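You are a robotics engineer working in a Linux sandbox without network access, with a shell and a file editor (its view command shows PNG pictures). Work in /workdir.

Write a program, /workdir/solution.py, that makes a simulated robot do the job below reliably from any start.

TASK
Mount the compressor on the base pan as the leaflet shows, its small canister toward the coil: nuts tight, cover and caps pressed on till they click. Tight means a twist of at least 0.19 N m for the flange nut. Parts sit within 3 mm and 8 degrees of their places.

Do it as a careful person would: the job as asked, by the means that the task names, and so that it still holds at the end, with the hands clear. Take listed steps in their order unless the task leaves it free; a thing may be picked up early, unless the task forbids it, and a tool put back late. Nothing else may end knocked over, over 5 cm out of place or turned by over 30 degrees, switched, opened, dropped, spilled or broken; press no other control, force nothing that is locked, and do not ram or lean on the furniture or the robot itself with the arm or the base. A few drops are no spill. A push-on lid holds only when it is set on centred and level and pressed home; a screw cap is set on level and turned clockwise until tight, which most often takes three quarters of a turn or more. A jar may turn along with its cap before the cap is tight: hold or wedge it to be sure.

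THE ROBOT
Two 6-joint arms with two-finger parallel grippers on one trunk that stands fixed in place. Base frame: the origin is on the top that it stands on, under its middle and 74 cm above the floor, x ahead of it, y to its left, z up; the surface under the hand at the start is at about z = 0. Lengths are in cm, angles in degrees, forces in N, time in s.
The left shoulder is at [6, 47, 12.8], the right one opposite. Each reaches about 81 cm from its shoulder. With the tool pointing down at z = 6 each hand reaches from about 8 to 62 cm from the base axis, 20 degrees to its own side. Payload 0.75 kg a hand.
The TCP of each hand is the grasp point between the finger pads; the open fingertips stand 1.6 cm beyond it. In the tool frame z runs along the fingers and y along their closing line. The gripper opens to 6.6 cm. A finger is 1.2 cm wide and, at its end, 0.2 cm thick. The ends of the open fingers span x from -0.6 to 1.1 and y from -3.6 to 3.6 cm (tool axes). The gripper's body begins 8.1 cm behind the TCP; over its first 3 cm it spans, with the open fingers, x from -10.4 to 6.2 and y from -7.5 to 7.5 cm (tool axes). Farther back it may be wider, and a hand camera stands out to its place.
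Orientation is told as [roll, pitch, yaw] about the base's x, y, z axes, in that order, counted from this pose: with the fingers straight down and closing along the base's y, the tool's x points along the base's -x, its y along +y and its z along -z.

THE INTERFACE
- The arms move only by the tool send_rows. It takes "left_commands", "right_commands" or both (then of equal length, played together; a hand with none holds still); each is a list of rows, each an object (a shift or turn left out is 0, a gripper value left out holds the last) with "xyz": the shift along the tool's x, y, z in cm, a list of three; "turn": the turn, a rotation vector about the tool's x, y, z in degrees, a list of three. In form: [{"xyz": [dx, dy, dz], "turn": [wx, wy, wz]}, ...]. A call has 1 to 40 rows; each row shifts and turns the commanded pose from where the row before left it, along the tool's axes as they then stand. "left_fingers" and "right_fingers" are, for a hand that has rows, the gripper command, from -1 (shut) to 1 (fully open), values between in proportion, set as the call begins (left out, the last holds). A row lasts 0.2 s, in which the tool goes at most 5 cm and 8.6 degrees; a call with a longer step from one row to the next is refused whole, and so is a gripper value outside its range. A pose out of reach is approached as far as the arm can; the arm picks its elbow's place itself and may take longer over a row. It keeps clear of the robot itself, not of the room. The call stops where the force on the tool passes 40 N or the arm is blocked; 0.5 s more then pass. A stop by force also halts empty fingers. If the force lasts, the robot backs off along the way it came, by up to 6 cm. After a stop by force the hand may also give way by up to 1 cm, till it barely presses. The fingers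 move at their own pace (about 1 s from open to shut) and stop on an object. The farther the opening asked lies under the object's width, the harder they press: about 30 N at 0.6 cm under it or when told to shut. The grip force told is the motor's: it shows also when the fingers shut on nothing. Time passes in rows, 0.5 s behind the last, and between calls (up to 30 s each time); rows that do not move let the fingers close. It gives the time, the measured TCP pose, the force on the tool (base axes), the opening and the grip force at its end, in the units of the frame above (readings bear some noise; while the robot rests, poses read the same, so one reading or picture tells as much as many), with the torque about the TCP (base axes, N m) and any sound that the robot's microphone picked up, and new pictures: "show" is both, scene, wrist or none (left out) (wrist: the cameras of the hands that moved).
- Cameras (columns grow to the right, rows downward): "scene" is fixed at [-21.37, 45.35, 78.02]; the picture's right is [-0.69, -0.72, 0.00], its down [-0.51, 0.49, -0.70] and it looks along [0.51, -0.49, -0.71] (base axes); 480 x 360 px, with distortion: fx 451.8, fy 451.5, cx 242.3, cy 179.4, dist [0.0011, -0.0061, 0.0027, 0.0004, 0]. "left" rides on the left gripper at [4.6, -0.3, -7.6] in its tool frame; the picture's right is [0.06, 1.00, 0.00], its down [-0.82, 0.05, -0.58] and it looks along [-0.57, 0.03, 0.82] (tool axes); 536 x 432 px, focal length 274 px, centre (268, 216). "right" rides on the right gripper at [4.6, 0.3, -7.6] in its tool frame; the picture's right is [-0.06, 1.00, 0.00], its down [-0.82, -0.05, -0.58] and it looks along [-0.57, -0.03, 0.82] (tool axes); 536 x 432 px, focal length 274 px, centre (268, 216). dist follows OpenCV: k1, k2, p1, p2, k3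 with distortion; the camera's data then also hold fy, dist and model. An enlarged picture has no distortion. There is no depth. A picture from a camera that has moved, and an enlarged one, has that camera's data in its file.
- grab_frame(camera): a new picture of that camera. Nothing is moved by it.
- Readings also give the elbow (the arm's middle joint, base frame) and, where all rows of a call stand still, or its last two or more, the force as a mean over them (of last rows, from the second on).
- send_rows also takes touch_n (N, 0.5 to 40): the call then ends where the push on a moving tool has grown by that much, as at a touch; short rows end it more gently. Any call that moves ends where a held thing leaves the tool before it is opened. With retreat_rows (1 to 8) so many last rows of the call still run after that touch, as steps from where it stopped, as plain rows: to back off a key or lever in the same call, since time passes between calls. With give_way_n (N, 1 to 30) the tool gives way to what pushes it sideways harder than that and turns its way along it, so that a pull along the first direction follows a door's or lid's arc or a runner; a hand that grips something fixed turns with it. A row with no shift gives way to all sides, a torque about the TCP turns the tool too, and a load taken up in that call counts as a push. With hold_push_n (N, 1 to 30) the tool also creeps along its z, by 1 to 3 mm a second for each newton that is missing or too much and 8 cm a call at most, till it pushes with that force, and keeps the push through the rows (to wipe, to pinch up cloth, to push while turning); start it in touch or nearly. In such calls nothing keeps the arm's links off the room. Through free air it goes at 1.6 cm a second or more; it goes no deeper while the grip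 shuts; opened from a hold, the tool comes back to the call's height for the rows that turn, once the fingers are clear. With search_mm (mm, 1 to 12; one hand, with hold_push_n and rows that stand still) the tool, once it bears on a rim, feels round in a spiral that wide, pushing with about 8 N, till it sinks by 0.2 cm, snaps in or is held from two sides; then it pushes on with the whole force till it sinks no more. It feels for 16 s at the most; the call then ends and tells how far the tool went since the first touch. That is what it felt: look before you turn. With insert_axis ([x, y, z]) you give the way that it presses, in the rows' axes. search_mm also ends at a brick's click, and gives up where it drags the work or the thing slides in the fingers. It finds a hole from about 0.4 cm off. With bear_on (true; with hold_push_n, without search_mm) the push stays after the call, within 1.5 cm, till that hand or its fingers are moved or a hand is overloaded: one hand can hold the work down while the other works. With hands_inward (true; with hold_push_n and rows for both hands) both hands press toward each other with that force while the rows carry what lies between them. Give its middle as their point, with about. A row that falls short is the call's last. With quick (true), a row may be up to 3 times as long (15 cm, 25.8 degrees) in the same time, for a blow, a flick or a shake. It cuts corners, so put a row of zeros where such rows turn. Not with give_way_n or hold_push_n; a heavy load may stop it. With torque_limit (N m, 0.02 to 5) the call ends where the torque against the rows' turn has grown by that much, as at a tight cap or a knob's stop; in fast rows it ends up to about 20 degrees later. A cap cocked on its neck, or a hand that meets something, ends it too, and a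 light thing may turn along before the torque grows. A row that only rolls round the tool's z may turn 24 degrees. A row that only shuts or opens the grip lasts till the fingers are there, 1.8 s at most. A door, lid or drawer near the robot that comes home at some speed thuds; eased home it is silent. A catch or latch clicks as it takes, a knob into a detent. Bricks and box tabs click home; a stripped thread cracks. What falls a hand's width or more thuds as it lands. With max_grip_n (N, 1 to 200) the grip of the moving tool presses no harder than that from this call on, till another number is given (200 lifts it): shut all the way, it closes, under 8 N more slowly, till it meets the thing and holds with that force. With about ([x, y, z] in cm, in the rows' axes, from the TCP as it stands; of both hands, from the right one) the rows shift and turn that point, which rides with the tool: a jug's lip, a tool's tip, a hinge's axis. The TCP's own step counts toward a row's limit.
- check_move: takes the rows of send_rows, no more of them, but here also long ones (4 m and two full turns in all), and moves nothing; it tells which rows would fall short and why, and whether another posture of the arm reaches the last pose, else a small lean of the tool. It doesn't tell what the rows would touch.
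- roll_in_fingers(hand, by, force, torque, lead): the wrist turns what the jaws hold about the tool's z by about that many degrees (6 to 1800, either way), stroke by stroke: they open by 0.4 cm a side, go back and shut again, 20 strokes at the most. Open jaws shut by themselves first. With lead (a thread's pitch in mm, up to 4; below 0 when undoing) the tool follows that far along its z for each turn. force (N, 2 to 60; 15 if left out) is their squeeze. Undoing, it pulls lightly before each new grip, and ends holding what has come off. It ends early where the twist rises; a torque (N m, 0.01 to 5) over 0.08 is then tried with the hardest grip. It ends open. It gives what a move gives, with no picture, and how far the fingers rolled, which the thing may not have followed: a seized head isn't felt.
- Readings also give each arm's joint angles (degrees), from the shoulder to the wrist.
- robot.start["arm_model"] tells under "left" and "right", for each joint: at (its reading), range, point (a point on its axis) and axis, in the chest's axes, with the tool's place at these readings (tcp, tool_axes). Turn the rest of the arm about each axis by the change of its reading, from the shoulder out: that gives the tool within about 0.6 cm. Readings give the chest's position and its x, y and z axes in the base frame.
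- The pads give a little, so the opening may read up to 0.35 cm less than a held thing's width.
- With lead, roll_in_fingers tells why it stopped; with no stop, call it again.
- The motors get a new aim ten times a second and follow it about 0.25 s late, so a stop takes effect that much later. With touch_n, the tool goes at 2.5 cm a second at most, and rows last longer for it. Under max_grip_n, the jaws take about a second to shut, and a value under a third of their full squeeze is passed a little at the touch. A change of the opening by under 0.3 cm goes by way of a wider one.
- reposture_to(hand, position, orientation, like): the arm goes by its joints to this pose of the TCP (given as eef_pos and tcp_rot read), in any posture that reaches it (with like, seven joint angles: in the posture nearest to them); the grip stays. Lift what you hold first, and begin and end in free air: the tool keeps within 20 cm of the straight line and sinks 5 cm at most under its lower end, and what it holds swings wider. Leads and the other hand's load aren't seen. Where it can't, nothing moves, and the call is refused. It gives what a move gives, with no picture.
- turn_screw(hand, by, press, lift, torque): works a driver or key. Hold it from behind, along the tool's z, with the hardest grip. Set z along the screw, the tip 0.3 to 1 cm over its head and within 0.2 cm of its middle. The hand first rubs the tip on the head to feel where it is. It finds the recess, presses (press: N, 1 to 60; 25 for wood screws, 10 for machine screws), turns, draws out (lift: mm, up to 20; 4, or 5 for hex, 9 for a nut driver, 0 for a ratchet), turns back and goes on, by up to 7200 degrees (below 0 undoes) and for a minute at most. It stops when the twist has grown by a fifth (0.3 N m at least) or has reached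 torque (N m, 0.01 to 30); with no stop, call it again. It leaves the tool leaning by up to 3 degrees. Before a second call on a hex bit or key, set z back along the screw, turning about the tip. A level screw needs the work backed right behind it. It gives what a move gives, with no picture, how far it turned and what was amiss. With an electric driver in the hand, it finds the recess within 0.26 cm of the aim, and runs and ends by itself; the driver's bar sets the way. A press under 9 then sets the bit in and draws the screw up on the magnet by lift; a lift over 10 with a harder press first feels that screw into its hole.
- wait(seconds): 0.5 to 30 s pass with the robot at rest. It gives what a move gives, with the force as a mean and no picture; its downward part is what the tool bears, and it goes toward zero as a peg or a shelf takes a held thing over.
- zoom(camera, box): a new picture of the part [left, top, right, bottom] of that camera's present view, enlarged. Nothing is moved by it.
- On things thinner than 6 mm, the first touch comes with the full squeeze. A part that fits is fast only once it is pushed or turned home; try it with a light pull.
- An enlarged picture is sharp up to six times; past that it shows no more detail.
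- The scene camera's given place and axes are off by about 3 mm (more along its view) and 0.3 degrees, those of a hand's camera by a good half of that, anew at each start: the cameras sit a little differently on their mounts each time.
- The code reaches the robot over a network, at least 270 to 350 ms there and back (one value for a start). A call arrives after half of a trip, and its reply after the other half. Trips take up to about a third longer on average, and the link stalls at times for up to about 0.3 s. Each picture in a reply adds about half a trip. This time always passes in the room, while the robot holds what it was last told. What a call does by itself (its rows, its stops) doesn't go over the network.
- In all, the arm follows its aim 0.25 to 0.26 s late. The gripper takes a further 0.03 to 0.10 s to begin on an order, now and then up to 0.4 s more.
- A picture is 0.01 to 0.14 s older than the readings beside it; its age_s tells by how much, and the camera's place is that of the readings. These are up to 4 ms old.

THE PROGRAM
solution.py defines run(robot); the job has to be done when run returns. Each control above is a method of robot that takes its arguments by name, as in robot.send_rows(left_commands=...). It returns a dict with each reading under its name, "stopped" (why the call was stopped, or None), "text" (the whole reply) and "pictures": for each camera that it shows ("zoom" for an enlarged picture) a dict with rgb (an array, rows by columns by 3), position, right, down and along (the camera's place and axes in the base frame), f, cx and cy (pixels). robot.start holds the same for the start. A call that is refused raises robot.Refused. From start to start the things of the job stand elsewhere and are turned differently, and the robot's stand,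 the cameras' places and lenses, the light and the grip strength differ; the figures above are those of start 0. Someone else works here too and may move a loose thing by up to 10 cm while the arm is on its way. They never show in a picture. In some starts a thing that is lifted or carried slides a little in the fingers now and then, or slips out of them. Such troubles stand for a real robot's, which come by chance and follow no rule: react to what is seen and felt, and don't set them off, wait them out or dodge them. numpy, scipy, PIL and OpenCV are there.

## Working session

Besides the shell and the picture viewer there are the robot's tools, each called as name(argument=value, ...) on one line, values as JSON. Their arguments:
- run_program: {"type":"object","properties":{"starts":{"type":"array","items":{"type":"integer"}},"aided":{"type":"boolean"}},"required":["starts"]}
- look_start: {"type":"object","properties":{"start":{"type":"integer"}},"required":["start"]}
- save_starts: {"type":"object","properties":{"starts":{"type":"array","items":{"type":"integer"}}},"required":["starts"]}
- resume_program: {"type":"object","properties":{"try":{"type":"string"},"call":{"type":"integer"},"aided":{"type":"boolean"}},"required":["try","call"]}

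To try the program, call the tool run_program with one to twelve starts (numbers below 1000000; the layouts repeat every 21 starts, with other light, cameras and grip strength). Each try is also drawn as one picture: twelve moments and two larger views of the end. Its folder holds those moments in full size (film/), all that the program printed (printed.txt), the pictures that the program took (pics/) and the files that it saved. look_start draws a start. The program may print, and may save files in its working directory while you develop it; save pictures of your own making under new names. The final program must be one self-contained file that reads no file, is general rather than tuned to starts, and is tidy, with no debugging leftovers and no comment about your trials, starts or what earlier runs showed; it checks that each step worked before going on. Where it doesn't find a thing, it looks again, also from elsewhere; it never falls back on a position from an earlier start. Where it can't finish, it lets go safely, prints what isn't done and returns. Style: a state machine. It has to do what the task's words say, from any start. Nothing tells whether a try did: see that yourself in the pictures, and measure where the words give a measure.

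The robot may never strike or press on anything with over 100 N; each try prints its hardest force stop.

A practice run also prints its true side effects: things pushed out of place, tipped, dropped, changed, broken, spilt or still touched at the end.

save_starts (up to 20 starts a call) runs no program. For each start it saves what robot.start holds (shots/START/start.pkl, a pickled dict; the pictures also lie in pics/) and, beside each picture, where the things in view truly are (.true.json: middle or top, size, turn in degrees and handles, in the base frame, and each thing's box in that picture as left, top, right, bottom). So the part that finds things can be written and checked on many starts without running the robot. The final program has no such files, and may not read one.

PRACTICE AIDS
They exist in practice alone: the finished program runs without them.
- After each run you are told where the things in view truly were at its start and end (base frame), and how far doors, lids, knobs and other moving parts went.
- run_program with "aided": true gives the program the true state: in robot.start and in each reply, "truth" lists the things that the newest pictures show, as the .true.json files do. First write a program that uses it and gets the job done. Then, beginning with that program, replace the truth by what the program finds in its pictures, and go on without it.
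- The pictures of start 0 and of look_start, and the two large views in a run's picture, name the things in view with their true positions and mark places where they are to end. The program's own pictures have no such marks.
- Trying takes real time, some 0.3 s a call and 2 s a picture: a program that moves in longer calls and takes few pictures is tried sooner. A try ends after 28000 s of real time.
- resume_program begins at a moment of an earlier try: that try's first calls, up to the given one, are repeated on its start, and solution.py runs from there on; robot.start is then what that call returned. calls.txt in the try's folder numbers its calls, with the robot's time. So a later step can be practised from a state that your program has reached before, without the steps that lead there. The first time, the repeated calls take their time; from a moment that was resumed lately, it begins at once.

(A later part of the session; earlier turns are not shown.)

run_program(starts=[0,1,2,3,4,5,6,7,9,10,12,14], aided=true)

```text
start 0: the program ran to its end; ended at 708 s after 356 calls; force stops 0; side effects: none; picture: runs/040_start0/film.png
truly, at the start (base frame, cm): compressor middle [38.5, 27.5, 6.4], turned 152.0 degrees; rubber grommet middle [27.0, -42.8, 0.8], turned 110.0 degrees; rubber grommet middle [17.5, -2.9, 0.8], turned -34.0 degrees; rubber grommet middle [18.1, -37.2, 0.8], turned -156.0 degrees; overload protector middle [5.7, 9.2, 0.7], turned -12.0 degrees; flange nut middle [31.7, -24.2, 0.5], turned -59.0 degrees; flange nut middle [47.3, -3.6, 0.5], turned -6.0 degrees; terminal cover middle [16.1, 5.2, 1.2], turned 95.0 degrees; red pipe cap middle [22.9, 19.3, 0.8], turned -128.0 degrees; blue pipe cap middle [23.7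, 32.9, 0.8], turned 119.0 degrees; nut driver middle [33.0, -39.0, 9.3], turned -90.0 degrees; base pan middle [31.0, 0.0, 3.9], turned -90.0 degrees
truly, at the end (base frame, cm): compressor middle [28.5, 0.0, 8.7], turned -91.0 degrees; rubber grommet middle [31.9, -5.0, 1.5], turned 52.0 degrees; rubber grommet middle [23.2, 0.0, 1.5], turned 131.0 degrees; rubber grommet middle [32.0, 5.0, 1.5], turned 10.0 degrees; overload protector middle [5.7, 9.2, 0.7], turned -12.0 degrees; flange nut middle [31.7, -24.2, 0.5], turned -59.0 degrees; flange nut middle [47.3, -3.6, 0.5], turned -6.0 degrees; flange nut middle [18.7, 3.1, 0.8], turned 3.0 degrees; terminal cover middle [15.9, 5.7, 1.2], turned 89.0 degrees; red pipe cap middle [22.9, 19.3, 0.8], turned -128.0 degrees; blue pipe cap middle [23.7, 32.9, 0.8], turned 119.0 degrees; nut driver middle [33.0, -39.0, 9.3], turned -90.0 degrees; base pan middle [31.0, 0.0, 3.9], turned -90.0 degrees
227 compressor, align: the part is not in the fingers
277 flange nut, approach: the part is not where it was seen
348 flange nut, carry: the arm was stopped on its way
352 flange nut, approach: there is no free way
356 flange nut, approach: there is no free way

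start 1: the program ran to its end; ended at 1458 s after 866 calls; force stops 0; side effects: none; picture: runs/040_start1/film.png
truly, at the start (base frame, cm): compressor middle [29.8, 25.1, 6.4], turned -49.0 degrees; rubber grommet middle [30.0, -28.4, 0.8], turned 36.0 degrees; rubber grommet middle [8.8, -3.0, 0.8], turned -43.0 degrees; rubber grommet middle [16.6, -24.7, 0.8], turned -34.0 degrees; overload protector middle [36.2, 38.0, 0.7], turned -98.0 degrees; flange nut middle [14.6, -15.2, 0.5], turned -160.0 degrees; flange nut middle [13.8, -33.0, 0.5], turned 160.0 degrees; flange nut middle [37.9, -21.7, 0.5], turned 175.0 degrees; terminal cover middle [45.6, 28.0, 1.2], turned 99.0 degrees; red pipe cap middle [47.2, 10.7, 0.8], turned -160.0 degrees; blue pipe cap middle [44.8, 36.4, 0.8], turned -168.0 degrees; base pan middle [31.0, 0.0, 3.9], turned -90.0 degrees; leaflet middle [64.1, -7.9, 13.3], turned -84.0 degrees; nut driver middle [33.0, -39.0, 9.3], turned -90.0 degrees
truly, at the end (base frame, cm): compressor middle [28.0, -0.4, 8.7], turned -90.0 degrees; rubber grommet middle [31.4, 4.6, 1.5], turned -143.0 degrees; rubber grommet middle [31.3, -5.5, 1.5], turned 94.0 degrees; rubber grommet middle [22.6, -0.4, 1.5], turned 132.0 degrees; overload protector middle [27.9, 0.5, 12.7], turned 51.0 degrees; flange nut middle [31.3, 4.6, 3.7], turned -77.0 degrees; flange nut middle [31.3, -5.4, 3.7], turned 91.0 degrees; flange nut middle [22.6, -0.4, 3.7], turned -75.0 degrees; terminal cover middle [45.6, 28.0, 1.2], turned 99.0 degrees; red pipe cap middle [47.2, 10.7, 0.8], turned -160.0 degrees; blue pipe cap middle [44.8, 36.4, 0.8], turned -168.0 degrees; nut driver middle [33.0, -39.0, 9.3], turned -90.0 degrees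; base pan middle [30.4, -0.4, 3.9], turned -90.0 degrees; leaflet middle [64.1, -7.9, 13.3], turned -84.0 degrees
344 flange nut, insert: the part does not go onto its seat
584 flange nut, insert: the part does not go onto its seat
665 flange nut, insert: the part does not go onto its seat
830 overload protector, insert: the part does not go onto its seat
866 terminal cover, approach: the part is not where it was seen

start 2: the program ran to its end; ended at 1183 s after 646 calls; force stops 0; side effects: cp nut1 is still touched; picture: runs/040_start2/film.png
truly, at the start (base frame, cm): compressor middle [36.4, 20.9, 6.4], turned 74.0 degrees; rubber grommet middle [42.0, -32.3, 0.8], turned 38.0 degrees; rubber grommet middle [11.6, -25.7, 0.8], turned -96.0 degrees; rubber grommet middle [27.6, -42.6, 0.8], turned -72.0 degrees; overload protector middle [19.4, 25.2, 0.7], turned 57.0 degrees; flange nut middle [29.2, -23.2, 0.5], turned 132.0 degrees; flange nut middle [45.4, -19.4, 0.5], turned -62.0 degrees; flange nut middle [11.9, -30.7, 0.5], turned 172.0 degrees; terminal cover middle [47.4, 36.0, 1.2], turned 101.0 degrees; red pipe cap middle [24.6, 33.2, 0.8], turned 116.0 degrees; blue pipe cap middle [28.6, 31.7, 0.8], turned 125.0 degrees; base pan middle [31.0, -5.0, 3.9], turned -90.0 degrees; leaflet middle [60.9, 4.0, 13.3], turned -97.0 degrees; nut driver middle [33.0, -44.0, 9.3], turned -90.0 degrees
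truly, at the end (base frame, cm): compressor middle [28.1, -4.7, 8.7], turned -89.0 degrees; rubber grommet middle [31.4, 0.4, 1.5], turned -141.0 degrees; rubber grommet middle [22.7, -4.8, 1.5], turned 144.0 degrees; rubber grommet middle [31.7, -9.7, 1.5], turned -42.0 degrees; overload protector middle [19.4, 25.2, 0.7], turned 57.0 degrees; flange nut middle [31.4, 0.4, 3.7], turned -18.0 degrees; flange nut middle [23.3, -4.3, 4.9], turned -149.0 degrees; flange nut middle [14.2, 1.9, 0.5], turned 105.0 degrees; terminal cover middle [47.4, 36.0, 1.2], turned 101.0 degrees; red pipe cap middle [24.6, 33.2, 0.8], turned 116.0 degrees; blue pipe cap middle [28.6, 31.7, 0.8], turned 125.0 degrees; base pan middle [30.6, -4.7, 3.9], turned -89.0 degrees; leaflet middle [60.9, 4.0, 13.3], turned -97.0 degrees; nut driver middle [33.0, -44.0, 9.3], turned -90.0 degrees
159 grommet, grasp: the fingers did not get round the part
177 grommet, grasp: the fingers did not get round the part
339 flange nut, approach: no hand can bring the part to its seat
489 flange nut, insert: the part does not go onto its seat
646 flange nut, insert: the part does not go onto its seat

start 3: the program ran to its end; ended at 963 s after 497 calls; force stops 0; side effects: none; picture: runs/040_start3/film.png
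truly, at the start (base frame, cm): compressor middle [20.4, 23.8, 6.4], turned 97.0 degrees; rubber grommet middle [44.6, -12.1, 0.8], turned -30.0 degrees; rubber grommet middle [17.1, -9.6, 0.8], turned 117.0 degrees; overload protector middle [40.1, 32.9, 0.7], turned -71.0 degrees; flange nut middle [43.1, -23.8, 0.5], turned 12.0 degrees; flange nut middle [44.4, -0.1, 0.5], turned -164.0 degrees; flange nut middle [45.0, -28.7, 0.5], turned 14.0 degrees; terminal cover middle [35.3, 24.4, 1.2], turned -175.0 degrees; red pipe cap middle [41.8, 20.0, 0.8], turned 161.0 degrees; blue pipe cap middle [20.2, 44.4, 0.8], turned 82.0 degrees; nut driver middle [33.0, -39.0, 9.3], turned -90.0 degrees
truly, at the end (base frame, cm): compressor middle [28.5, 0.0, 8.7], turned -90.0 degrees; rubber grommet middle [31.9, -4.9, 1.5], turned -146.0 degrees; rubber grommet middle [23.1, -0.1, 1.5], turned -14.0 degrees; rubber grommet middle [31.8, 5.1, 1.5], turned -48.0 degrees; overload protector middle [40.1, 32.9, 0.7], turned -71.0 degrees; flange nut middle [44.4, -0.1, 0.5], turned -164.0 degrees; flange nut middle [23.1, 0.0, 3.7], turned -15.0 degrees; terminal cover middle [35.3, 24.4, 1.2], turned -175.0 degrees; red pipe cap middle [41.8, 20.0, 0.8], turned 161.0 degrees; blue pipe cap middle [20.2, 44.4, 0.8], turned 82.0 degrees; base pan middle [30.9, 0.1, 3.9], turned -89.0 degrees; leaflet middle [59.2, -7.1, 13.3], turned -89.0 degrees; nut driver middle [33.0, -39.0, 9.3], turned -90.0 degrees
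41 grommet, approach: the part is not where it was seen
319 flange nut, check: the part is not where it was set down
491 flange nut, approach: no hand can bring the part to its seat
494 flange nut, choose: no hand can bring the part to its seat
497 flange nut, choose: no hand can bring the part to its seat

start 4: the program ran to its end; ended at 538 s after 289 calls; force stops 0; side effects: cp nut0 is still touched; picture: runs/040_start4/film.png
truly, at the start (base frame, cm): compressor middle [36.2, 26.4, 6.4], turned 84.0 degrees; rubber grommet middle [21.3, 11.4, 0.8], turned -49.0 degrees; rubber grommet middle [8.1, -34.4, 0.8], turned -170.0 degrees; rubber grommet middle [11.3, -17.4, 0.8], turned -27.0 degrees; overload protector middle [19.3, 36.5, 0.7], turned -118.0 degrees; flange nut middle [37.6, -26.4, 0.5], turned 165.0 degrees; flange nut middle [14.7, -32.0, 0.5], turned 27.0 degrees; flange nut middle [38.5, -30.9, 0.5], turned 0.0 degrees; terminal cover middle [33.0, 44.4, 1.2], turned 51.0 degrees; red pipe cap middle [9.8, 5.3, 0.8], turned 11.0 degrees; blue pipe cap middle [23.1, 17.3, 0.8], turned 155.0 degrees; base pan middle [26.0, -5.0, 3.9], turned -90.0 degrees; leaflet middle [53.6, -9.3, 13.3], turned -92.0 degrees; nut driver middle [28.0, -44.0, 9.3], turned -90.0 degrees
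truly, at the end (base frame, cm): compressor middle [23.6, -5.0, 8.7], turned -90.0 degrees; rubber grommet middle [26.9, -10.0, 1.5], turned -95.0 degrees; rubber grommet middle [18.2, -5.0, 1.5], turned -27.0 degrees; overload protector middle [19.3, 36.5, 0.7], turned -118.0 degrees; flange nut middle [38.4, -26.1, 13.9], turned 167.0 degrees; flange nut middle [14.7, -32.0, 0.5], turned 27.0 degrees; flange nut middle [38.5, -30.9, 0.5], turned 0.0 degrees; terminal cover middle [33.0, 44.4, 1.2], turned 51.0 degrees; red pipe cap middle [9.8, 5.3, 0.8], turned 11.0 degrees; blue pipe cap middle [23.1, 17.3, 0.8], turned 155.0 degrees; nut driver middle [28.0, -44.0, 9.3], turned -90.0 degrees; leaflet middle [53.6, -9.3, 13.3], turned -92.0 degrees; base pan middle [26.0, -5.0, 3.9], turned -90.0 degrees
265 flange nut, carry: there is no free way
271 flange nut, carry: there is no free way
277 flange nut, carry: there is no free way
283 flange nut, carry: there is no free way
289 flange nut, carry: there is no free way

start 5: the program ran to its end; ended at 1265 s after 795 calls; force stops 0; side effects: cp overload is still touched; picture: runs/040_start5/film.png
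truly, at the start (base frame, cm): compressor middle [29.2, 26.5, 6.4], turned -90.0 degrees; rubber grommet middle [22.2, -42.5, 0.8], turned -48.0 degrees; rubber grommet middle [30.2, -25.1, 0.8], turned 85.0 degrees; rubber grommet middle [44.5, -22.3, 0.8], turned -36.0 degrees; overload protector middle [42.2, 22.4, 0.7], turned -171.0 degrees; flange nut middle [25.0, -24.2, 1.3], turned -133.0 degrees; flange nut middle [14.1, -29.1, 0.5], turned -79.0 degrees; flange nut middle [20.2, -17.3, 0.5], turned 81.0 degrees; terminal cover middle [31.1, 43.7, 1.2], turned -72.0 degrees; red pipe cap middle [7.6, 13.9, 0.8], turned -14.0 degrees; blue pipe cap middle [4.4, 20.9, 0.8], turned 117.0 degrees; base pan middle [31.0, 0.0, 3.9], turned -90.0 degrees; leaflet middle [58.2, 8.8, 13.3], turned -101.0 degrees; nut driver middle [33.0, -39.0, 9.3], turned -90.0 degrees
truly, at the end (base frame, cm): compressor middle [28.5, -0.3, 8.7], turned -89.0 degrees; rubber grommet middle [32.0, -5.2, 1.5], turned 178.0 degrees; rubber grommet middle [31.8, 4.9, 1.5], turned -93.0 degrees; rubber grommet middle [23.2, -0.4, 1.5], turned 161.0 degrees; overload protector middle [28.4, 0.6, 12.9], turned 25.0 degrees; flange nut middle [32.0, -5.2, 3.7], turned -166.0 degrees; flange nut middle [23.2, -0.3, 3.7], turned -44.0 degrees; flange nut middle [31.8, 4.8, 3.7], turned 116.0 degrees; terminal cover middle [31.1, 43.7, 1.2], turned -72.0 degrees; red pipe cap middle [7.6, 13.9, 0.8], turned -14.0 degrees; blue pipe cap middle [4.4, 20.9, 0.8], turned 117.0 degrees; base pan middle [31.0, -0.2, 3.9], turned -89.0 degrees; nut driver middle [33.0, -39.0, 9.3], turned -90.0 degrees; leaflet middle [58.2, 8.8, 13.3], turned -101.0 degrees
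476 overload protector, grasp: the fingers did not get round the part
565 overload protector, insert: the part does not go onto its seat
636 overload protector, insert: the part does not go onto its seat
713 overload protector, insert: the part does not go onto its seat
795 overload protector, insert: the part does not go onto its seat

start 6: the program ran to its end; ended at 1532 s after 936 calls; force stops 0; side effects: cp cover is still touched; picture: runs/040_start6/film.png
truly, at the start (base frame, cm): compressor middle [7.8, 21.1, 6.4], turned -83.0 degrees; rubber grommet middle [48.0, -13.9, 0.8], turned 43.0 degrees; rubber grommet middle [35.2, -27.2, 0.8], turned 25.0 degrees; rubber grommet middle [44.4, -21.7, 0.8], turned 128.0 degrees; overload protector middle [54.9, 21.0, 0.7], turned -128.0 degrees; flange nut middle [20.9, -25.0, 0.5], turned -93.0 degrees; flange nut middle [16.2, -26.5, 0.5], turned 38.0 degrees; flange nut middle [26.5, -46.7, 0.5], turned 10.0 degrees; terminal cover middle [30.1, 25.8, 1.2], turned 13.0 degrees; red pipe cap middle [41.9, 15.0, 0.8], turned -160.0 degrees; blue pipe cap middle [47.9, 17.2, 0.8], turned -57.0 degrees; base pan middle [31.0, -10.0, 3.9], turned -90.0 degrees; leaflet middle [66.1, -10.1, 13.3], turned -88.0 degrees; nut driver middle [33.0, -49.0, 9.3], turned -90.0 degrees
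truly, at the end (base frame, cm): compressor middle [28.8, -9.6, 8.7], turned -90.0 degrees; rubber grommet middle [23.5, -9.6, 1.5], turned 105.0 degrees; rubber grommet middle [32.2, -4.6, 1.5], turned -36.0 degrees; rubber grommet middle [32.2, -14.6, 1.5], turned -37.0 degrees; overload protector middle [28.7, -8.7, 12.9], turned -89.0 degrees; flange nut middle [23.4, -9.6, 3.7], turned 44.0 degrees; flange nut middle [32.1, -4.6, 3.8], turned -73.0 degrees; flange nut middle [32.1, -14.7, 3.7], turned -140.0 degrees; terminal cover middle [28.8, -9.7, 13.9], turned -89.0 degrees; red pipe cap middle [41.9, 15.0, 0.8], turned -160.0 degrees; blue pipe cap middle [47.9, 17.2, 0.8], turned -57.0 degrees; base pan middle [31.2, -9.7, 3.9], turned -90.0 degrees; leaflet middle [66.1, -10.1, 13.3], turned -88.0 degrees; nut driver middle [33.0, -49.0, 9.3], turned -90.0 degrees
665 terminal cover, insert: the part does not go onto its seat
735 terminal cover, insert: the part does not go onto its seat
802 terminal cover, insert: the part does not go onto its seat
870 terminal cover, insert: the part does not go onto its seat
936 terminal cover, insert: the part does not go onto its seat

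start 7: the program ran to its end; ended at 801 s after 374 calls; force stops 0; side effects: none; picture: runs/040_start7/film.png
truly, at the start (base frame, cm): compressor middle [34.0, 35.9, 6.4], turned 154.0 degrees; rubber grommet middle [8.2, -9.3, 0.8], turned -128.0 degrees; rubber grommet middle [40.0, -33.6, 0.8], turned -145.0 degrees; rubber grommet middle [8.3, -34.9, 0.8], turned 126.0 degrees; overload protector middle [39.6, 19.1, 0.7], turned 58.0 degrees; flange nut middle [8.3, -21.7, 0.5], turned -46.0 degrees; flange nut middle [37.9, -21.5, 0.5], turned -72.0 degrees; flange nut middle [36.1, -42.5, 0.5], turned 8.0 degrees; terminal cover middle [13.5, 18.9, 1.2], turned -127.0 degrees; red pipe cap middle [33.3, 11.0, 0.8], turned 142.0 degrees; blue pipe cap middle [30.0, 15.9, 0.8], turned -69.0 degrees; base pan middle [26.0, -5.0, 3.9], turned -90.0 degrees; leaflet middle [57.5, -3.5, 13.3], turned -86.0 degrees; nut driver middle [28.0, -44.0, 9.3], turned -90.0 degrees
truly, at the end (base frame, cm): compressor middle [23.6, -5.0, 8.7], turned -90.0 degrees; rubber grommet middle [18.2, -5.0, 1.5], turned -128.0 degrees; rubber grommet middle [26.9, 0.0, 1.5], turned 20.0 degrees; rubber grommet middle [26.9, -10.0, 1.5], turned -175.0 degrees; overload protector middle [39.6, 19.1, 0.7], turned 58.0 degrees; flange nut middle [8.3, -21.7, 0.5], turned -46.0 degrees; flange nut middle [37.9, -21.5, 0.5], turned -72.0 degrees; flange nut middle [26.9, 0.0, 3.8], turned 134.0 degrees; terminal cover middle [13.5, 18.9, 1.2], turned -127.0 degrees; red pipe cap middle [33.3, 11.0, 0.8], turned 142.0 degrees; blue pipe cap middle [30.0, 15.9, 0.8], turned -69.0 degrees; base pan middle [26.0, -5.0, 3.9], turned -90.0 degrees;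 leaflet middle [57.5, -3.5, 13.3], turned -86.0 degrees; nut driver middle [28.0, -44.0, 9.3], turned -90.0 degrees
95 grommet, approach: the part is not where it was seen
225 compressor, approach: the part is not where it was seen
249 compressor, approach: the part is not where it was seen
371 flange nut, straddle: there is no free way
374 flange nut, approach: there is no free way

start 9: the program ran to its end; ended at 1536 s after 870 calls; force stops 0; side effects: cp red is still touched; picture: runs/040_start9/film.png
truly, at the start (base frame, cm): compressor middle [8.6, 21.7, 6.4], turned 130.0 degrees; rubber grommet middle [45.1, 22.7, 0.8], turned -85.0 degrees; rubber grommet middle [29.4, -14.0, 0.8], turned 12.0 degrees; overload protector middle [30.0, 31.3, 0.7], turned 32.0 degrees; flange nut middle [12.2, -11.1, 0.5], turned 19.0 degrees; flange nut middle [37.1, -8.9, 0.5], turned -67.0 degrees; flange nut middle [15.3, -16.4, 0.5], turned -104.0 degrees; terminal cover middle [38.2, 58.8, 1.2], turned 25.0 degrees; red pipe cap middle [43.1, 35.2, 0.8], turned -32.0 degrees; blue pipe cap middle [20.5, 38.1, 0.8], turned 169.0 degrees; nut driver middle [33.0, -29.0, 9.3], turned -90.0 degrees; base pan middle [31.0, 10.0, 3.9], turned -90.0 degrees
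truly, at the end (base frame, cm): compressor middle [28.2, 10.0, 8.7], turned -90.0 degrees; rubber grommet middle [31.5, 15.0, 1.5], turned 80.0 degrees; rubber grommet middle [22.7, 10.0, 1.5], turned 89.0 degrees; rubber grommet middle [31.4, 4.8, 1.5], turned 42.0 degrees; flange nut middle [31.5, 14.9, 3.7], turned 139.0 degrees; flange nut middle [31.4, 4.9, 3.7], turned -30.0 degrees; flange nut middle [22.8, 9.9, 3.6], turned 160.0 degrees; terminal cover middle [28.0, 10.0, 12.8], turned 90.0 degrees; red pipe cap middle [31.7, 9.0, 16.9], turned -77.0 degrees; blue pipe cap middle [33.3, 9.9, 14.8], turned -147.0 degrees; base pan middle [30.6, 9.9, 3.9], turned -90.0 degrees; nut driver middle [33.0, -29.0, 9.3], turned -90.0 degrees; leaflet middle [63.1, 0.7, 13.3], turned -82.0 degrees
590 overload protector, insert: the part does not go onto its seat
662 overload protector, insert: the part does not go onto its seat
756 no click
814 no click
848 red cap, align: the seat is not where it was seen
859 red cap, align: the seat is not where it was seen
870 red cap, align: the seat is not where it was seen

start 10: the program ran to its end; ended at 1527 s after 885 calls; force stops 0; side effects: cp overload is still touched; picture: runs/040_start10/film.png
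truly, at the start (base frame, cm): compressor middle [9.6, 14.8, 6.4], turned 168.0 degrees; rubber grommet middle [32.1, -26.7, 0.8], turned 4.0 degrees; rubber grommet middle [12.3, -10.4, 0.8], turned -104.0 degrees; rubber grommet middle [12.2, -15.2, 0.8], turned 53.0 degrees; overload protector middle [38.3, 27.2, 0.7], turned -121.0 degrees; flange nut middle [18.2, -25.4, 0.5], turned -159.0 degrees; flange nut middle [47.0, -40.4, 0.5], turned -137.0 degrees; flange nut middle [18.0, -0.7, 0.5], turned -120.0 degrees; terminal cover middle [34.6, 18.3, 1.2], turned -3.0 degrees; red pipe cap middle [32.5, 34.3, 0.8], turned 142.0 degrees; blue pipe cap middle [25.3, 16.6, 0.8], turned -70.0 degrees; base pan middle [31.0, -5.0, 3.9], turned -90.0 degrees; leaflet middle [56.0, -2.1, 13.3], turned -90.0 degrees; nut driver middle [33.0, -44.0, 9.3], turned -90.0 degrees
truly, at the end (base frame, cm): compressor middle [28.4, -4.2, 8.7], turned -90.0 degrees; rubber grommet middle [31.8, 0.9, 1.5], turned -175.0 degrees; rubber grommet middle [31.9, -9.2, 1.5], turned 78.0 degrees; rubber grommet middle [23.1, -4.2, 1.5], turned 174.0 degrees; overload protector middle [28.3, -3.4, 12.7], turned -18.0 degrees; flange nut middle [31.8, -9.2, 3.7], turned 90.0 degrees; flange nut middle [23.1, -4.2, 3.6], turned 146.0 degrees; flange nut middle [31.7, 0.9, 3.7], turned -138.0 degrees; terminal cover middle [34.6, 18.3, 1.2], turned -3.0 degrees; red pipe cap middle [32.5, 34.3, 0.8], turned 142.0 degrees; blue pipe cap middle [25.3, 16.6, 0.8], turned -70.0 degrees; base pan middle [30.9, -4.1, 3.9], turned -90.0 degrees; nut driver middle [33.0, -44.0, 9.3], turned -90.0 degrees; leaflet middle [56.0, -2.1, 13.3], turned -90.0 degrees
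361 flange nut, insert: the part does not go onto its seat
436 flange nut, insert: the part does not go onto its seat
738 overload protector, insert: the part does not go onto its seat
810 overload protector, insert: the part does not go onto its seat
885 overload protector, insert: the part does not go onto its seat

start 12: the program ran to its end; ended at 1036 s after 593 calls; force stops 0; side effects: cp nut2 is still touched; picture: runs/040_start12/film.png
truly, at the start (base frame, cm): compressor middle [22.2, 20.0, 6.4], turned 8.0 degrees; rubber grommet middle [46.6, 4.1, 0.8], turned -33.0 degrees; rubber grommet middle [32.5, -21.5, 0.8], turned -76.0 degrees; rubber grommet middle [53.4, -33.3, 0.8], turned 140.0 degrees; overload protector middle [34.1, 30.5, 0.7], turned 9.0 degrees; flange nut middle [45.1, -18.1, 0.5], turned 78.0 degrees; flange nut middle [14.8, 4.7, 0.5], turned 65.0 degrees; flange nut middle [38.2, -25.5, 0.5], turned -65.0 degrees; terminal cover middle [50.0, 13.2, 1.2], turned -145.0 degrees; red pipe cap middle [33.4, 11.9, 0.8], turned -118.0 degrees; base pan middle [31.0, -5.0, 3.9], turned -90.0 degrees; leaflet middle [65.8, -7.6, 13.3], turned -90.0 degrees
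truly, at the end (base frame, cm): compressor middle [28.2, -5.0, 8.7], turned -89.0 degrees; rubber grommet middle [22.8, -5.1, 1.5], turned 147.0 degrees; rubber grommet middle [31.4, 0.1, 1.5], turned -151.0 degrees; rubber grommet middle [31.7, -10.0, 1.5], turned 84.0 degrees; overload protector middle [34.1, 30.5, 0.7], turned 9.0 degrees; flange nut middle [45.1, -18.1, 0.5], turned 78.0 degrees; flange nut middle [31.5, 0.1, 3.7], turned -38.0 degrees; flange nut middle [22.9, -5.0, 3.9], turned 153.0 degrees; terminal cover middle [50.0, 13.2, 1.2], turned -145.0 degrees; red pipe cap middle [33.4, 11.9, 0.8], turned -118.0 degrees; blue pipe cap middle [42.4, 43.1, 0.8], turned -15.0 degrees; base pan middle [30.7, -4.9, 3.9], turned -89.0 degrees; nut driver middle [33.0, -44.0, 9.3], turned -90.0 degrees; leaflet middle [65.8, -7.6, 13.3], turned -90.0 degrees
41 grommet, approach: the part is not where it was seen
190 grommet, grasp: the part is not under the hand
197 grommet, approach: the part is not where it was seen
518 flange nut, insert: the part does not go onto its seat
593 flange nut, insert: the part does not go onto its seat

start 14: the program ran to its end; ended at 771 s after 460 calls; force stops 0; side effects: cp nut2 is still touched; picture: runs/040_start14/film.png
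truly, at the start (base frame, cm): compressor middle [9.8, 21.0, 6.4], turned -91.0 degrees; rubber grommet middle [20.4, -26.2, 0.8], turned -25.0 degrees; rubber grommet middle [5.7, -21.9, 0.8], turned -53.0 degrees; rubber grommet middle [-3.0, -14.7, 0.8], turned 147.0 degrees; overload protector middle [21.1, 29.6, 0.7], turned -106.0 degrees; flange nut middle [35.6, 3.2, 0.5], turned 177.0 degrees; flange nut middle [36.7, -14.8, 0.5], turned 61.0 degrees; flange nut middle [27.3, -23.1, 0.5], turned -159.0 degrees; terminal cover middle [22.4, 13.0, 1.2], turned 117.0 degrees; red pipe cap middle [38.5, 20.6, 0.8], turned 135.0 degrees; blue pipe cap middle [19.3, 25.4, 0.8], turned -19.0 degrees; base pan middle [21.0, -5.0, 3.9], turned -90.0 degrees; leaflet middle [51.3, -4.9, 13.3], turned -90.0 degrees; nut driver middle [23.1, -44.0, 9.3], turned -79.0 degrees
truly, at the end (base frame, cm): compressor middle [18.6, -5.2, 8.7], turned -90.0 degrees; rubber grommet middle [22.0, -10.2, 1.5], turned -171.0 degrees; rubber grommet middle [21.9, -0.1, 1.5], turned 83.0 degrees; rubber grommet middle [13.2, -5.1, 1.5], turned -93.0 degrees; overload protector middle [21.1, 29.6, 0.7], turned -106.0 degrees; flange nut middle [35.6, 3.2, 0.5], turned 177.0 degrees; flange nut middle [36.7, -14.8, 0.5], turned 61.0 degrees; flange nut middle [22.2, 0.3, 9.6], turned -8.0 degrees; terminal cover middle [22.4, 13.0, 1.2], turned 117.0 degrees; red pipe cap middle [38.5, 20.6, 0.8], turned 135.0 degrees; blue pipe cap middle [19.3, 25.4, 0.8], turned -19.0 degrees; base pan middle [21.0, -5.2, 3.9], turned -90.0 degrees; leaflet middle [51.3, -4.9, 13.3], turned -90.0 degrees; nut driver middle [23.1, -44.0, 9.3], turned -79.0 degrees
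41 grommet, approach: the part is not where it was seen
368 flange nut, insert: the part does not go onto its seat
448 flange nut, insert: the part does not go onto its seat
454 flange nut, carry: the part sits badly in the fingers
460 flange nut, carry: the part sits badly in the fingers
```

```bash
cd /workdir && wc -l src/*.py && cat src/h_job.py
```

```text
  168 src/a_geometry.py
  225 src/b_fit.py
  143 src/c_models.py
  234 src/d_arm.py
   80 src/e_estimate.py
  311 src/f_scene.py
  200 src/g_plan.py
  326 src/h_job.py
 1687 total
# ---------------------------------------------------------------- the job

OUTLOOKS = ((30, 42, 10, 0), (33, 40, 170, 15), (22, 20, -70, 5), (16, 10, -15, 15), (38, 14, -150, 25))
HIGH, LOW = 16.0, 5.5
ORIGIN = np.zeros(3)
PATIENCE = 10
TWIST = 0.3  # N m


class Setback(Exception):
    """A step did not work out."""


class Job:
    """The state machine. Each state is a method that returns the next one."""

    def __init__(self, robot):
        self.robot, self.arms = robot, [Arm(robot, hand) for hand in HANDS]
        self.scene = Scene(self.arms)
        self.arm, self.part, self.goal, self.plan, self.yaw = self.arms[0], None, SEATS[0], None, 0.0
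        self.anchor, self.counts = None, Counter()

    def run(self):
        state = self.survey
        while state:
            state = self.step(state)

    def step(self, state):
        try:
            return state()
        except (Setback, self.robot.Refused) as setback:
            print(f"{self.goal.kind.name}, {state.__name__}: {setback}")
            return self.recover if self.count("setbacks") < PATIENCE else self.finish

    # ------------------------------------------------------------ what several states share

    def count(self, event):
        """Counts an event; gives how often it came before at the present seat."""
        self.counts[self.goal, event] += 1
        return self.counts[self.goal, event] - 1

    @property
    def planner(self):
        return Planner(self.scene, self.arms, self.part)

    @property
    def target(self):
        return self.scene.where(self.plan.seat) @ turn(z=self.yaw)

    def travel(self, goal, lowest):
        path = Room(self.scene.solids(), self.arm.width, self.arm.held).route(self.arm, goal, lowest)
        if path is None:
            raise Setback("there is no free way")
        if not self.arm.follow(path):
            raise Setback("the arm was stopped on its way")

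    def travel_to(self, tool, lowest=HIGH):
        near = apart(tool[:3, 3], self.arm.tool[:3, 3]) < 5
        self.travel(np.clip(self.arm.joints_for(tool), *JOINT_RANGE), 0.0 if near else lowest)

    def use(self, arm):
        if arm is not self.arm:
            self.travel(home_of(self.arm), HIGH)
        self.arm = arm

    def measure_grip(self):
        if not self.scene.find_held(self.arm):
            raise Setback("the part is not in the fingers")

    def wrench(self, angle, offset=ORIGIN):
        """The tool's pose at an angle of its stroke about the nut."""
        return frame(self.part.pose[:3, 3] + offset, self.target) @ turn(z=angle) @ inverse(self.plan.grip)

    def swing(self, end, width, step=7.5, pull=ORIGIN, **options):
        """Sets the fingers to a width and then turns the hand about the stud."""
        arm = self.arm
        start = yaw_of(inverse(self.target) @ arm.tool @ self.plan.grip)
        shares = np.linspace(0, 1, 2 + int(abs(end - start) / step))[1:]
        path = [arm.joints_for(self.wrench(start + share * (end - start), share * pull)) for share in shares]
        return arm.follow([arm.joints] * 2 + path, width=width, **options)

    def reach_back(self, stroke, look=True):
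        self.swing(stroke / 2, NUT.width + 1)
        if look and not self.scene.find_on_stud(self.arm, self.part):
            raise Setback("the nut is not between the fingers")

    def twist(self, stroke, step, torque):
        """Makes one stroke with the nut, drawing the loose pan back to its place; tells whether the torque was met."""
        arm, place, point = self.arm, self.part.pose[:3, 3], self.plan.grip[:3, 3]
        if np.linalg.norm(apply(arm.tool, point) - place) > 0.2:
            arm.bring(point, place)
        pull = np.clip(0.25 * (self.anchor - place), -0.25, 0.25) * (1, 1, 0)
        self.swing(-stroke / 2, 0, step, pull, torque_limit=torque)
        arm.lead = arm.slack
        if abs(arm.width - NUT.width) > 0.4:
            raise Setback("the fingers missed the nut")
        return "torque" in str(arm.reply["stopped"])

    # ------------------------------------------------------------ states

    def survey(self):
        """Calibrates the hands' cameras and finds the things on the table."""
        scene, views = self.scene, []
        for arm in self.arms:
            arm.follow([arm.joints - (0, 8, 0, 0, 0, 0), home_of(arm)])
            arm.open(6.6, show="wrist")
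            arm.read_mount()
            scene.find_fingers(arm)
        for arm in self.arms:
            for place in OUTLOOKS:
                arm.follow([outlook(arm, *place)])
                views.append(scene.view(arm))
            arm.follow([home_of(arm)])
        for view in sorted(views, key=lambda view: -np.sum(colours_of(view)["blue"] & (view.clear > 0)))[:6]:
            scene.find(view, scene.the(PAN)) if scene.the(PAN) else scene.find_pan(view)
        views = scene.sort_out(views)
        scene.find_fixtures(views)
        scene.find_parts(views)
        return self.choose

    def search(self):
        """Looks over one half of the table for what is missing, each time from other sides."""
        rounds = self.count("searches")
        if rounds >= PATIENCE:
            return self.finish
        self.use(self.arms[self.arm is self.arms[0]] if rounds else self.arm)
        self.arm.open(6.6)
        views = []
        for x, y, yaw, lean in OUTLOOKS:
            self.travel(outlook(self.arm, x, y, yaw + 110 * (rounds // 2), lean), HIGH)
            views.append(self.scene.view(self.arm))
        self.scene.find_parts(self.scene.sort_out(views))
        return self.choose

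    def choose(self):
        """Takes the leaflet's next step and the part that is easiest to bring there."""
        if not self.scene.open_seats():
            return self.finish
        self.goal = self.scene.open_seats()[0]
        parts = self.scene.loose(self.goal.kind)
        if not parts:
            return self.search
        self.plan = cheapest([Planner(self.scene, self.arms, part).plan(self.goal) for part in parts])
        if self.plan.cost == np.inf:
            raise Setback("no hand can bring the part to its seat")
        self.part = self.plan.part
        return self.approach

    def approach(self):
        self.use(self.plan.arm)
        arm, part = self.arm, self.part
        above = shift(z=max(6, part.kind.height - part.kind.hold + 2))
        hover = above @ part.pose @ inverse(self.plan.grip)
        arm.open(6.6)
        self.travel_to(hover)
        if not self.scene.look(arm, part):
            self.scene.forget(part)
            raise Setback("the part is not where it was seen")
        self.plan = self.planner.plan(self.goal)
        if self.plan.cost == np.inf:
            raise Setback("no hand can bring the part to its seat")
        change = gap(hover, above @ part.pose @ inverse(self.plan.grip))
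        settled = self.plan.arm is arm and np.linalg.norm(change / np.repeat([2, 12], 3)) < 1
        return self.grasp if settled or self.count("approaches") > 3 else self.approach

    def grasp(self):
        self.use(self.plan.arm)
        arm, part, grip = self.arm, self.part, self.plan.grip
        above = min(part.kind.height - part.kind.hold, 2.6) + 0.7
        arm.open(opening_for(part.kind))
        self.travel_to(shift(z=above + 0.5) @ part.pose @ inverse(grip))
        if not self.scene.look(arm, part):
            raise Setback("the part is not under the hand")
        pinch = apply(part.pose @ inverse(grip), PINCH)
        arm.bring(PINCH, pinch + (above + 0.4) * UP)
        if arm.lower(PINCH, pinch, 0.45) > 0.25 or apart(apply(arm.tool, PINCH), pinch) > 0.25:
            raise Setback("the fingers did not get round the part")
        arm.open(0)
        if not -0.45 < arm.width - part.kind.width < 0.3:
            raise Setback("the fingers missed the part")
        part.grip, arm.held = inverse(arm.tool) @ part.pose, part
        part.grip[1, 3] = 0
        self.measure_grip()
        return self.carry

    def carry(self):
        arm, part, seat = self.arm, self.part, self.plan.seat
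        arm.load = part.kind.load
        arm.rise(2.5)
        self.measure_grip()
        cost, self.yaw = self.planner.placing(arm, part.grip, seat)
        if cost == np.inf:
            raise Setback("the part sits badly in the fingers")
        tool = shift(z=seat.mouth + 1.5) @ self.target @ inverse(part.grip)
        self.travel_to(self.planner.viewpoint(arm, seat, tool) if seat.host else tool, LOW + part.kind.hold)
        return self.align

    def align(self):
        """Measures the part and its seat from close by, and turns the part to suit."""
        arm, part, seat = self.arm, self.part, self.plan.seat
        for _ in range(4):
            self.measure_grip()
            if seat.host and not self.scene.look(arm, self.scene.the(seat.host), seat.landmark):
                raise Setback("the seat is not where it was seen")
            pose = arm.tool @ part.grip
            miss = gap(pose, self.target)[3:]
            if np.linalg.norm(miss / (1.5, 1.5, 0.5 if part.kind is COMPRESSOR else 1.5)) < 1:
                break
            arm.follow(arm.line(arm.tool, frame(pose[:3, 3], self.target) @ inverse(part.grip)))
        return self.insert

    def insert(self):
        """Lowers the part onto its seat; where it is held up at the mouth, it is lifted and tried close beside."""
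        arm, seat, point, place = self.arm, self.plan.seat, self.part.grip[:3, 3], self.target[:3, 3]
        arm.clicked = False
        for offset in np.r_[[ORIGIN], circle(0.1, count=5)]:
            arm.bring(point, place + offset + (seat.mouth + 1.2) * UP)
            arm.lower(point, place + offset + (seat.mouth + 0.3) * UP)
            if arm.lower(point, place + offset + max(0, seat.mouth - 0.5) * UP, 0.2) < 0.2:
                break
            arm.relax()
        else:
            raise Setback("the part does not go onto its seat")
        if not seat.threaded and arm.lower(point, place + offset - 0.1 * UP, 0.3, 0.05) > 0.4 and not seat.clicks:
            raise Setback("the part does not go down")
        return self.press if seat.clicks else self.release

    def press(self):
        arm = self.arm
        for force in range(8, 33, 4):
            if arm.clicked:
                return self.release
            arm.push(self.part.grip[:3, 3], -force * UP)
        print("no click")
        return self.release

    def release(self):
        arm, part = self.arm, self.part
        arm.relax()
        self.scene.find_held(arm)
        part.mark = Mark(arm.tool @ part.grip, SEATED)
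        arm.let_go(opening_for(part.kind))
        arm.rise(3)
        return self.check

    def check(self):
        part, seat = self.part, self.plan.seat
        if not self.scene.look(self.arm, part):
            raise Setback("the part is not where it was set down")
        print("off", gap(self.target, part.pose).round(2))
        if seat.threaded:
            return self.straddle
        if seat.host:
            self.scene.mount(part, seat)
        return self.choose

    def straddle(self):
        """Brings the open fingers round a nut that sits on its stud."""
        self.plan, self.yaw = self.planner.turning(self.goal), 0.0
        if self.plan.cost == np.inf:
            raise Setback("there is no room to turn the nut")
        self.use(self.plan.arm)
        arm, nut, point = self.arm, self.part, self.plan.grip[:3, 3]
        arm.open(opening_for(NUT))
        self.travel_to(self.wrench(0, 1.6 * UP))
        if not self.scene.find_on_stud(arm, nut):
            raise Setback("the nut is not on its stud")
        self.anchor = nut.pose[:3, 3]
        arm.bring(point, self.anchor + 1.4 * UP)
        if arm.lower(point, self.anchor, 0.45) > 0.25:
            raise Setback("the fingers did not get round the nut")
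        return self.run_down

    def run_down(self):
        """Turns the nut down its stud by a few strokes, or till it resists."""
        rounds = self.count("rounds")
        if rounds % 3 == 2:
            self.scene.follow_pan(self.arm)
        for stroke in range(5):
            self.reach_back(self.plan.stroke, look=stroke == 0)
            if self.twist(self.plan.stroke, 7.5, 0.6 * TWIST):
                return self.tighten
        return self.run_down if 5 * rounds * self.plan.stroke < 2800 else self.tighten

    def tighten(self):
        """Twists the nut slowly; it is tight once it stands still under the full twist."""
        if self.count("twists") > 3 * PATIENCE:
            return self.finish
        stroke, nut = min(self.plan.stroke, 40), self.part
        self.reach_back(stroke)
        before = yaw_of(nut.pose)
        met = self.twist(stroke, 3, TWIST)
        self.reach_back(stroke)
        if abs(wrap(before - yaw_of(nut.pose), NUT.period)) > 6:
            return self.tighten if met else self.run_down
        if not met and self.count("slips") < 2:
            return self.tighten
        self.swing(0, opening_for(NUT))
        self.arm.rise(3)
        self.scene.follow_pan(self.arm)
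        self.scene.mount(nut, self.goal)
        return self.choose

    def recover(self):
        """Frees the hand after a setback."""
        arm = self.arm
        arm.relax()
        if arm.held and self.scene.find_held(arm):
            return self.carry
        if arm.held:
            self.scene.forget(arm.held)
        arm.let_go(min(6.6, arm.width + 1.2))
        arm.rise(3)
        return self.choose

    def finish(self):
        for seat in self.scene.open_seats():
            print(f"Not done: {seat.kind.name}")
        try:
            self.travel(home_of(self.arm), HIGH)
        except Setback:
            pass


def run(robot):
    Job(robot).run()
```

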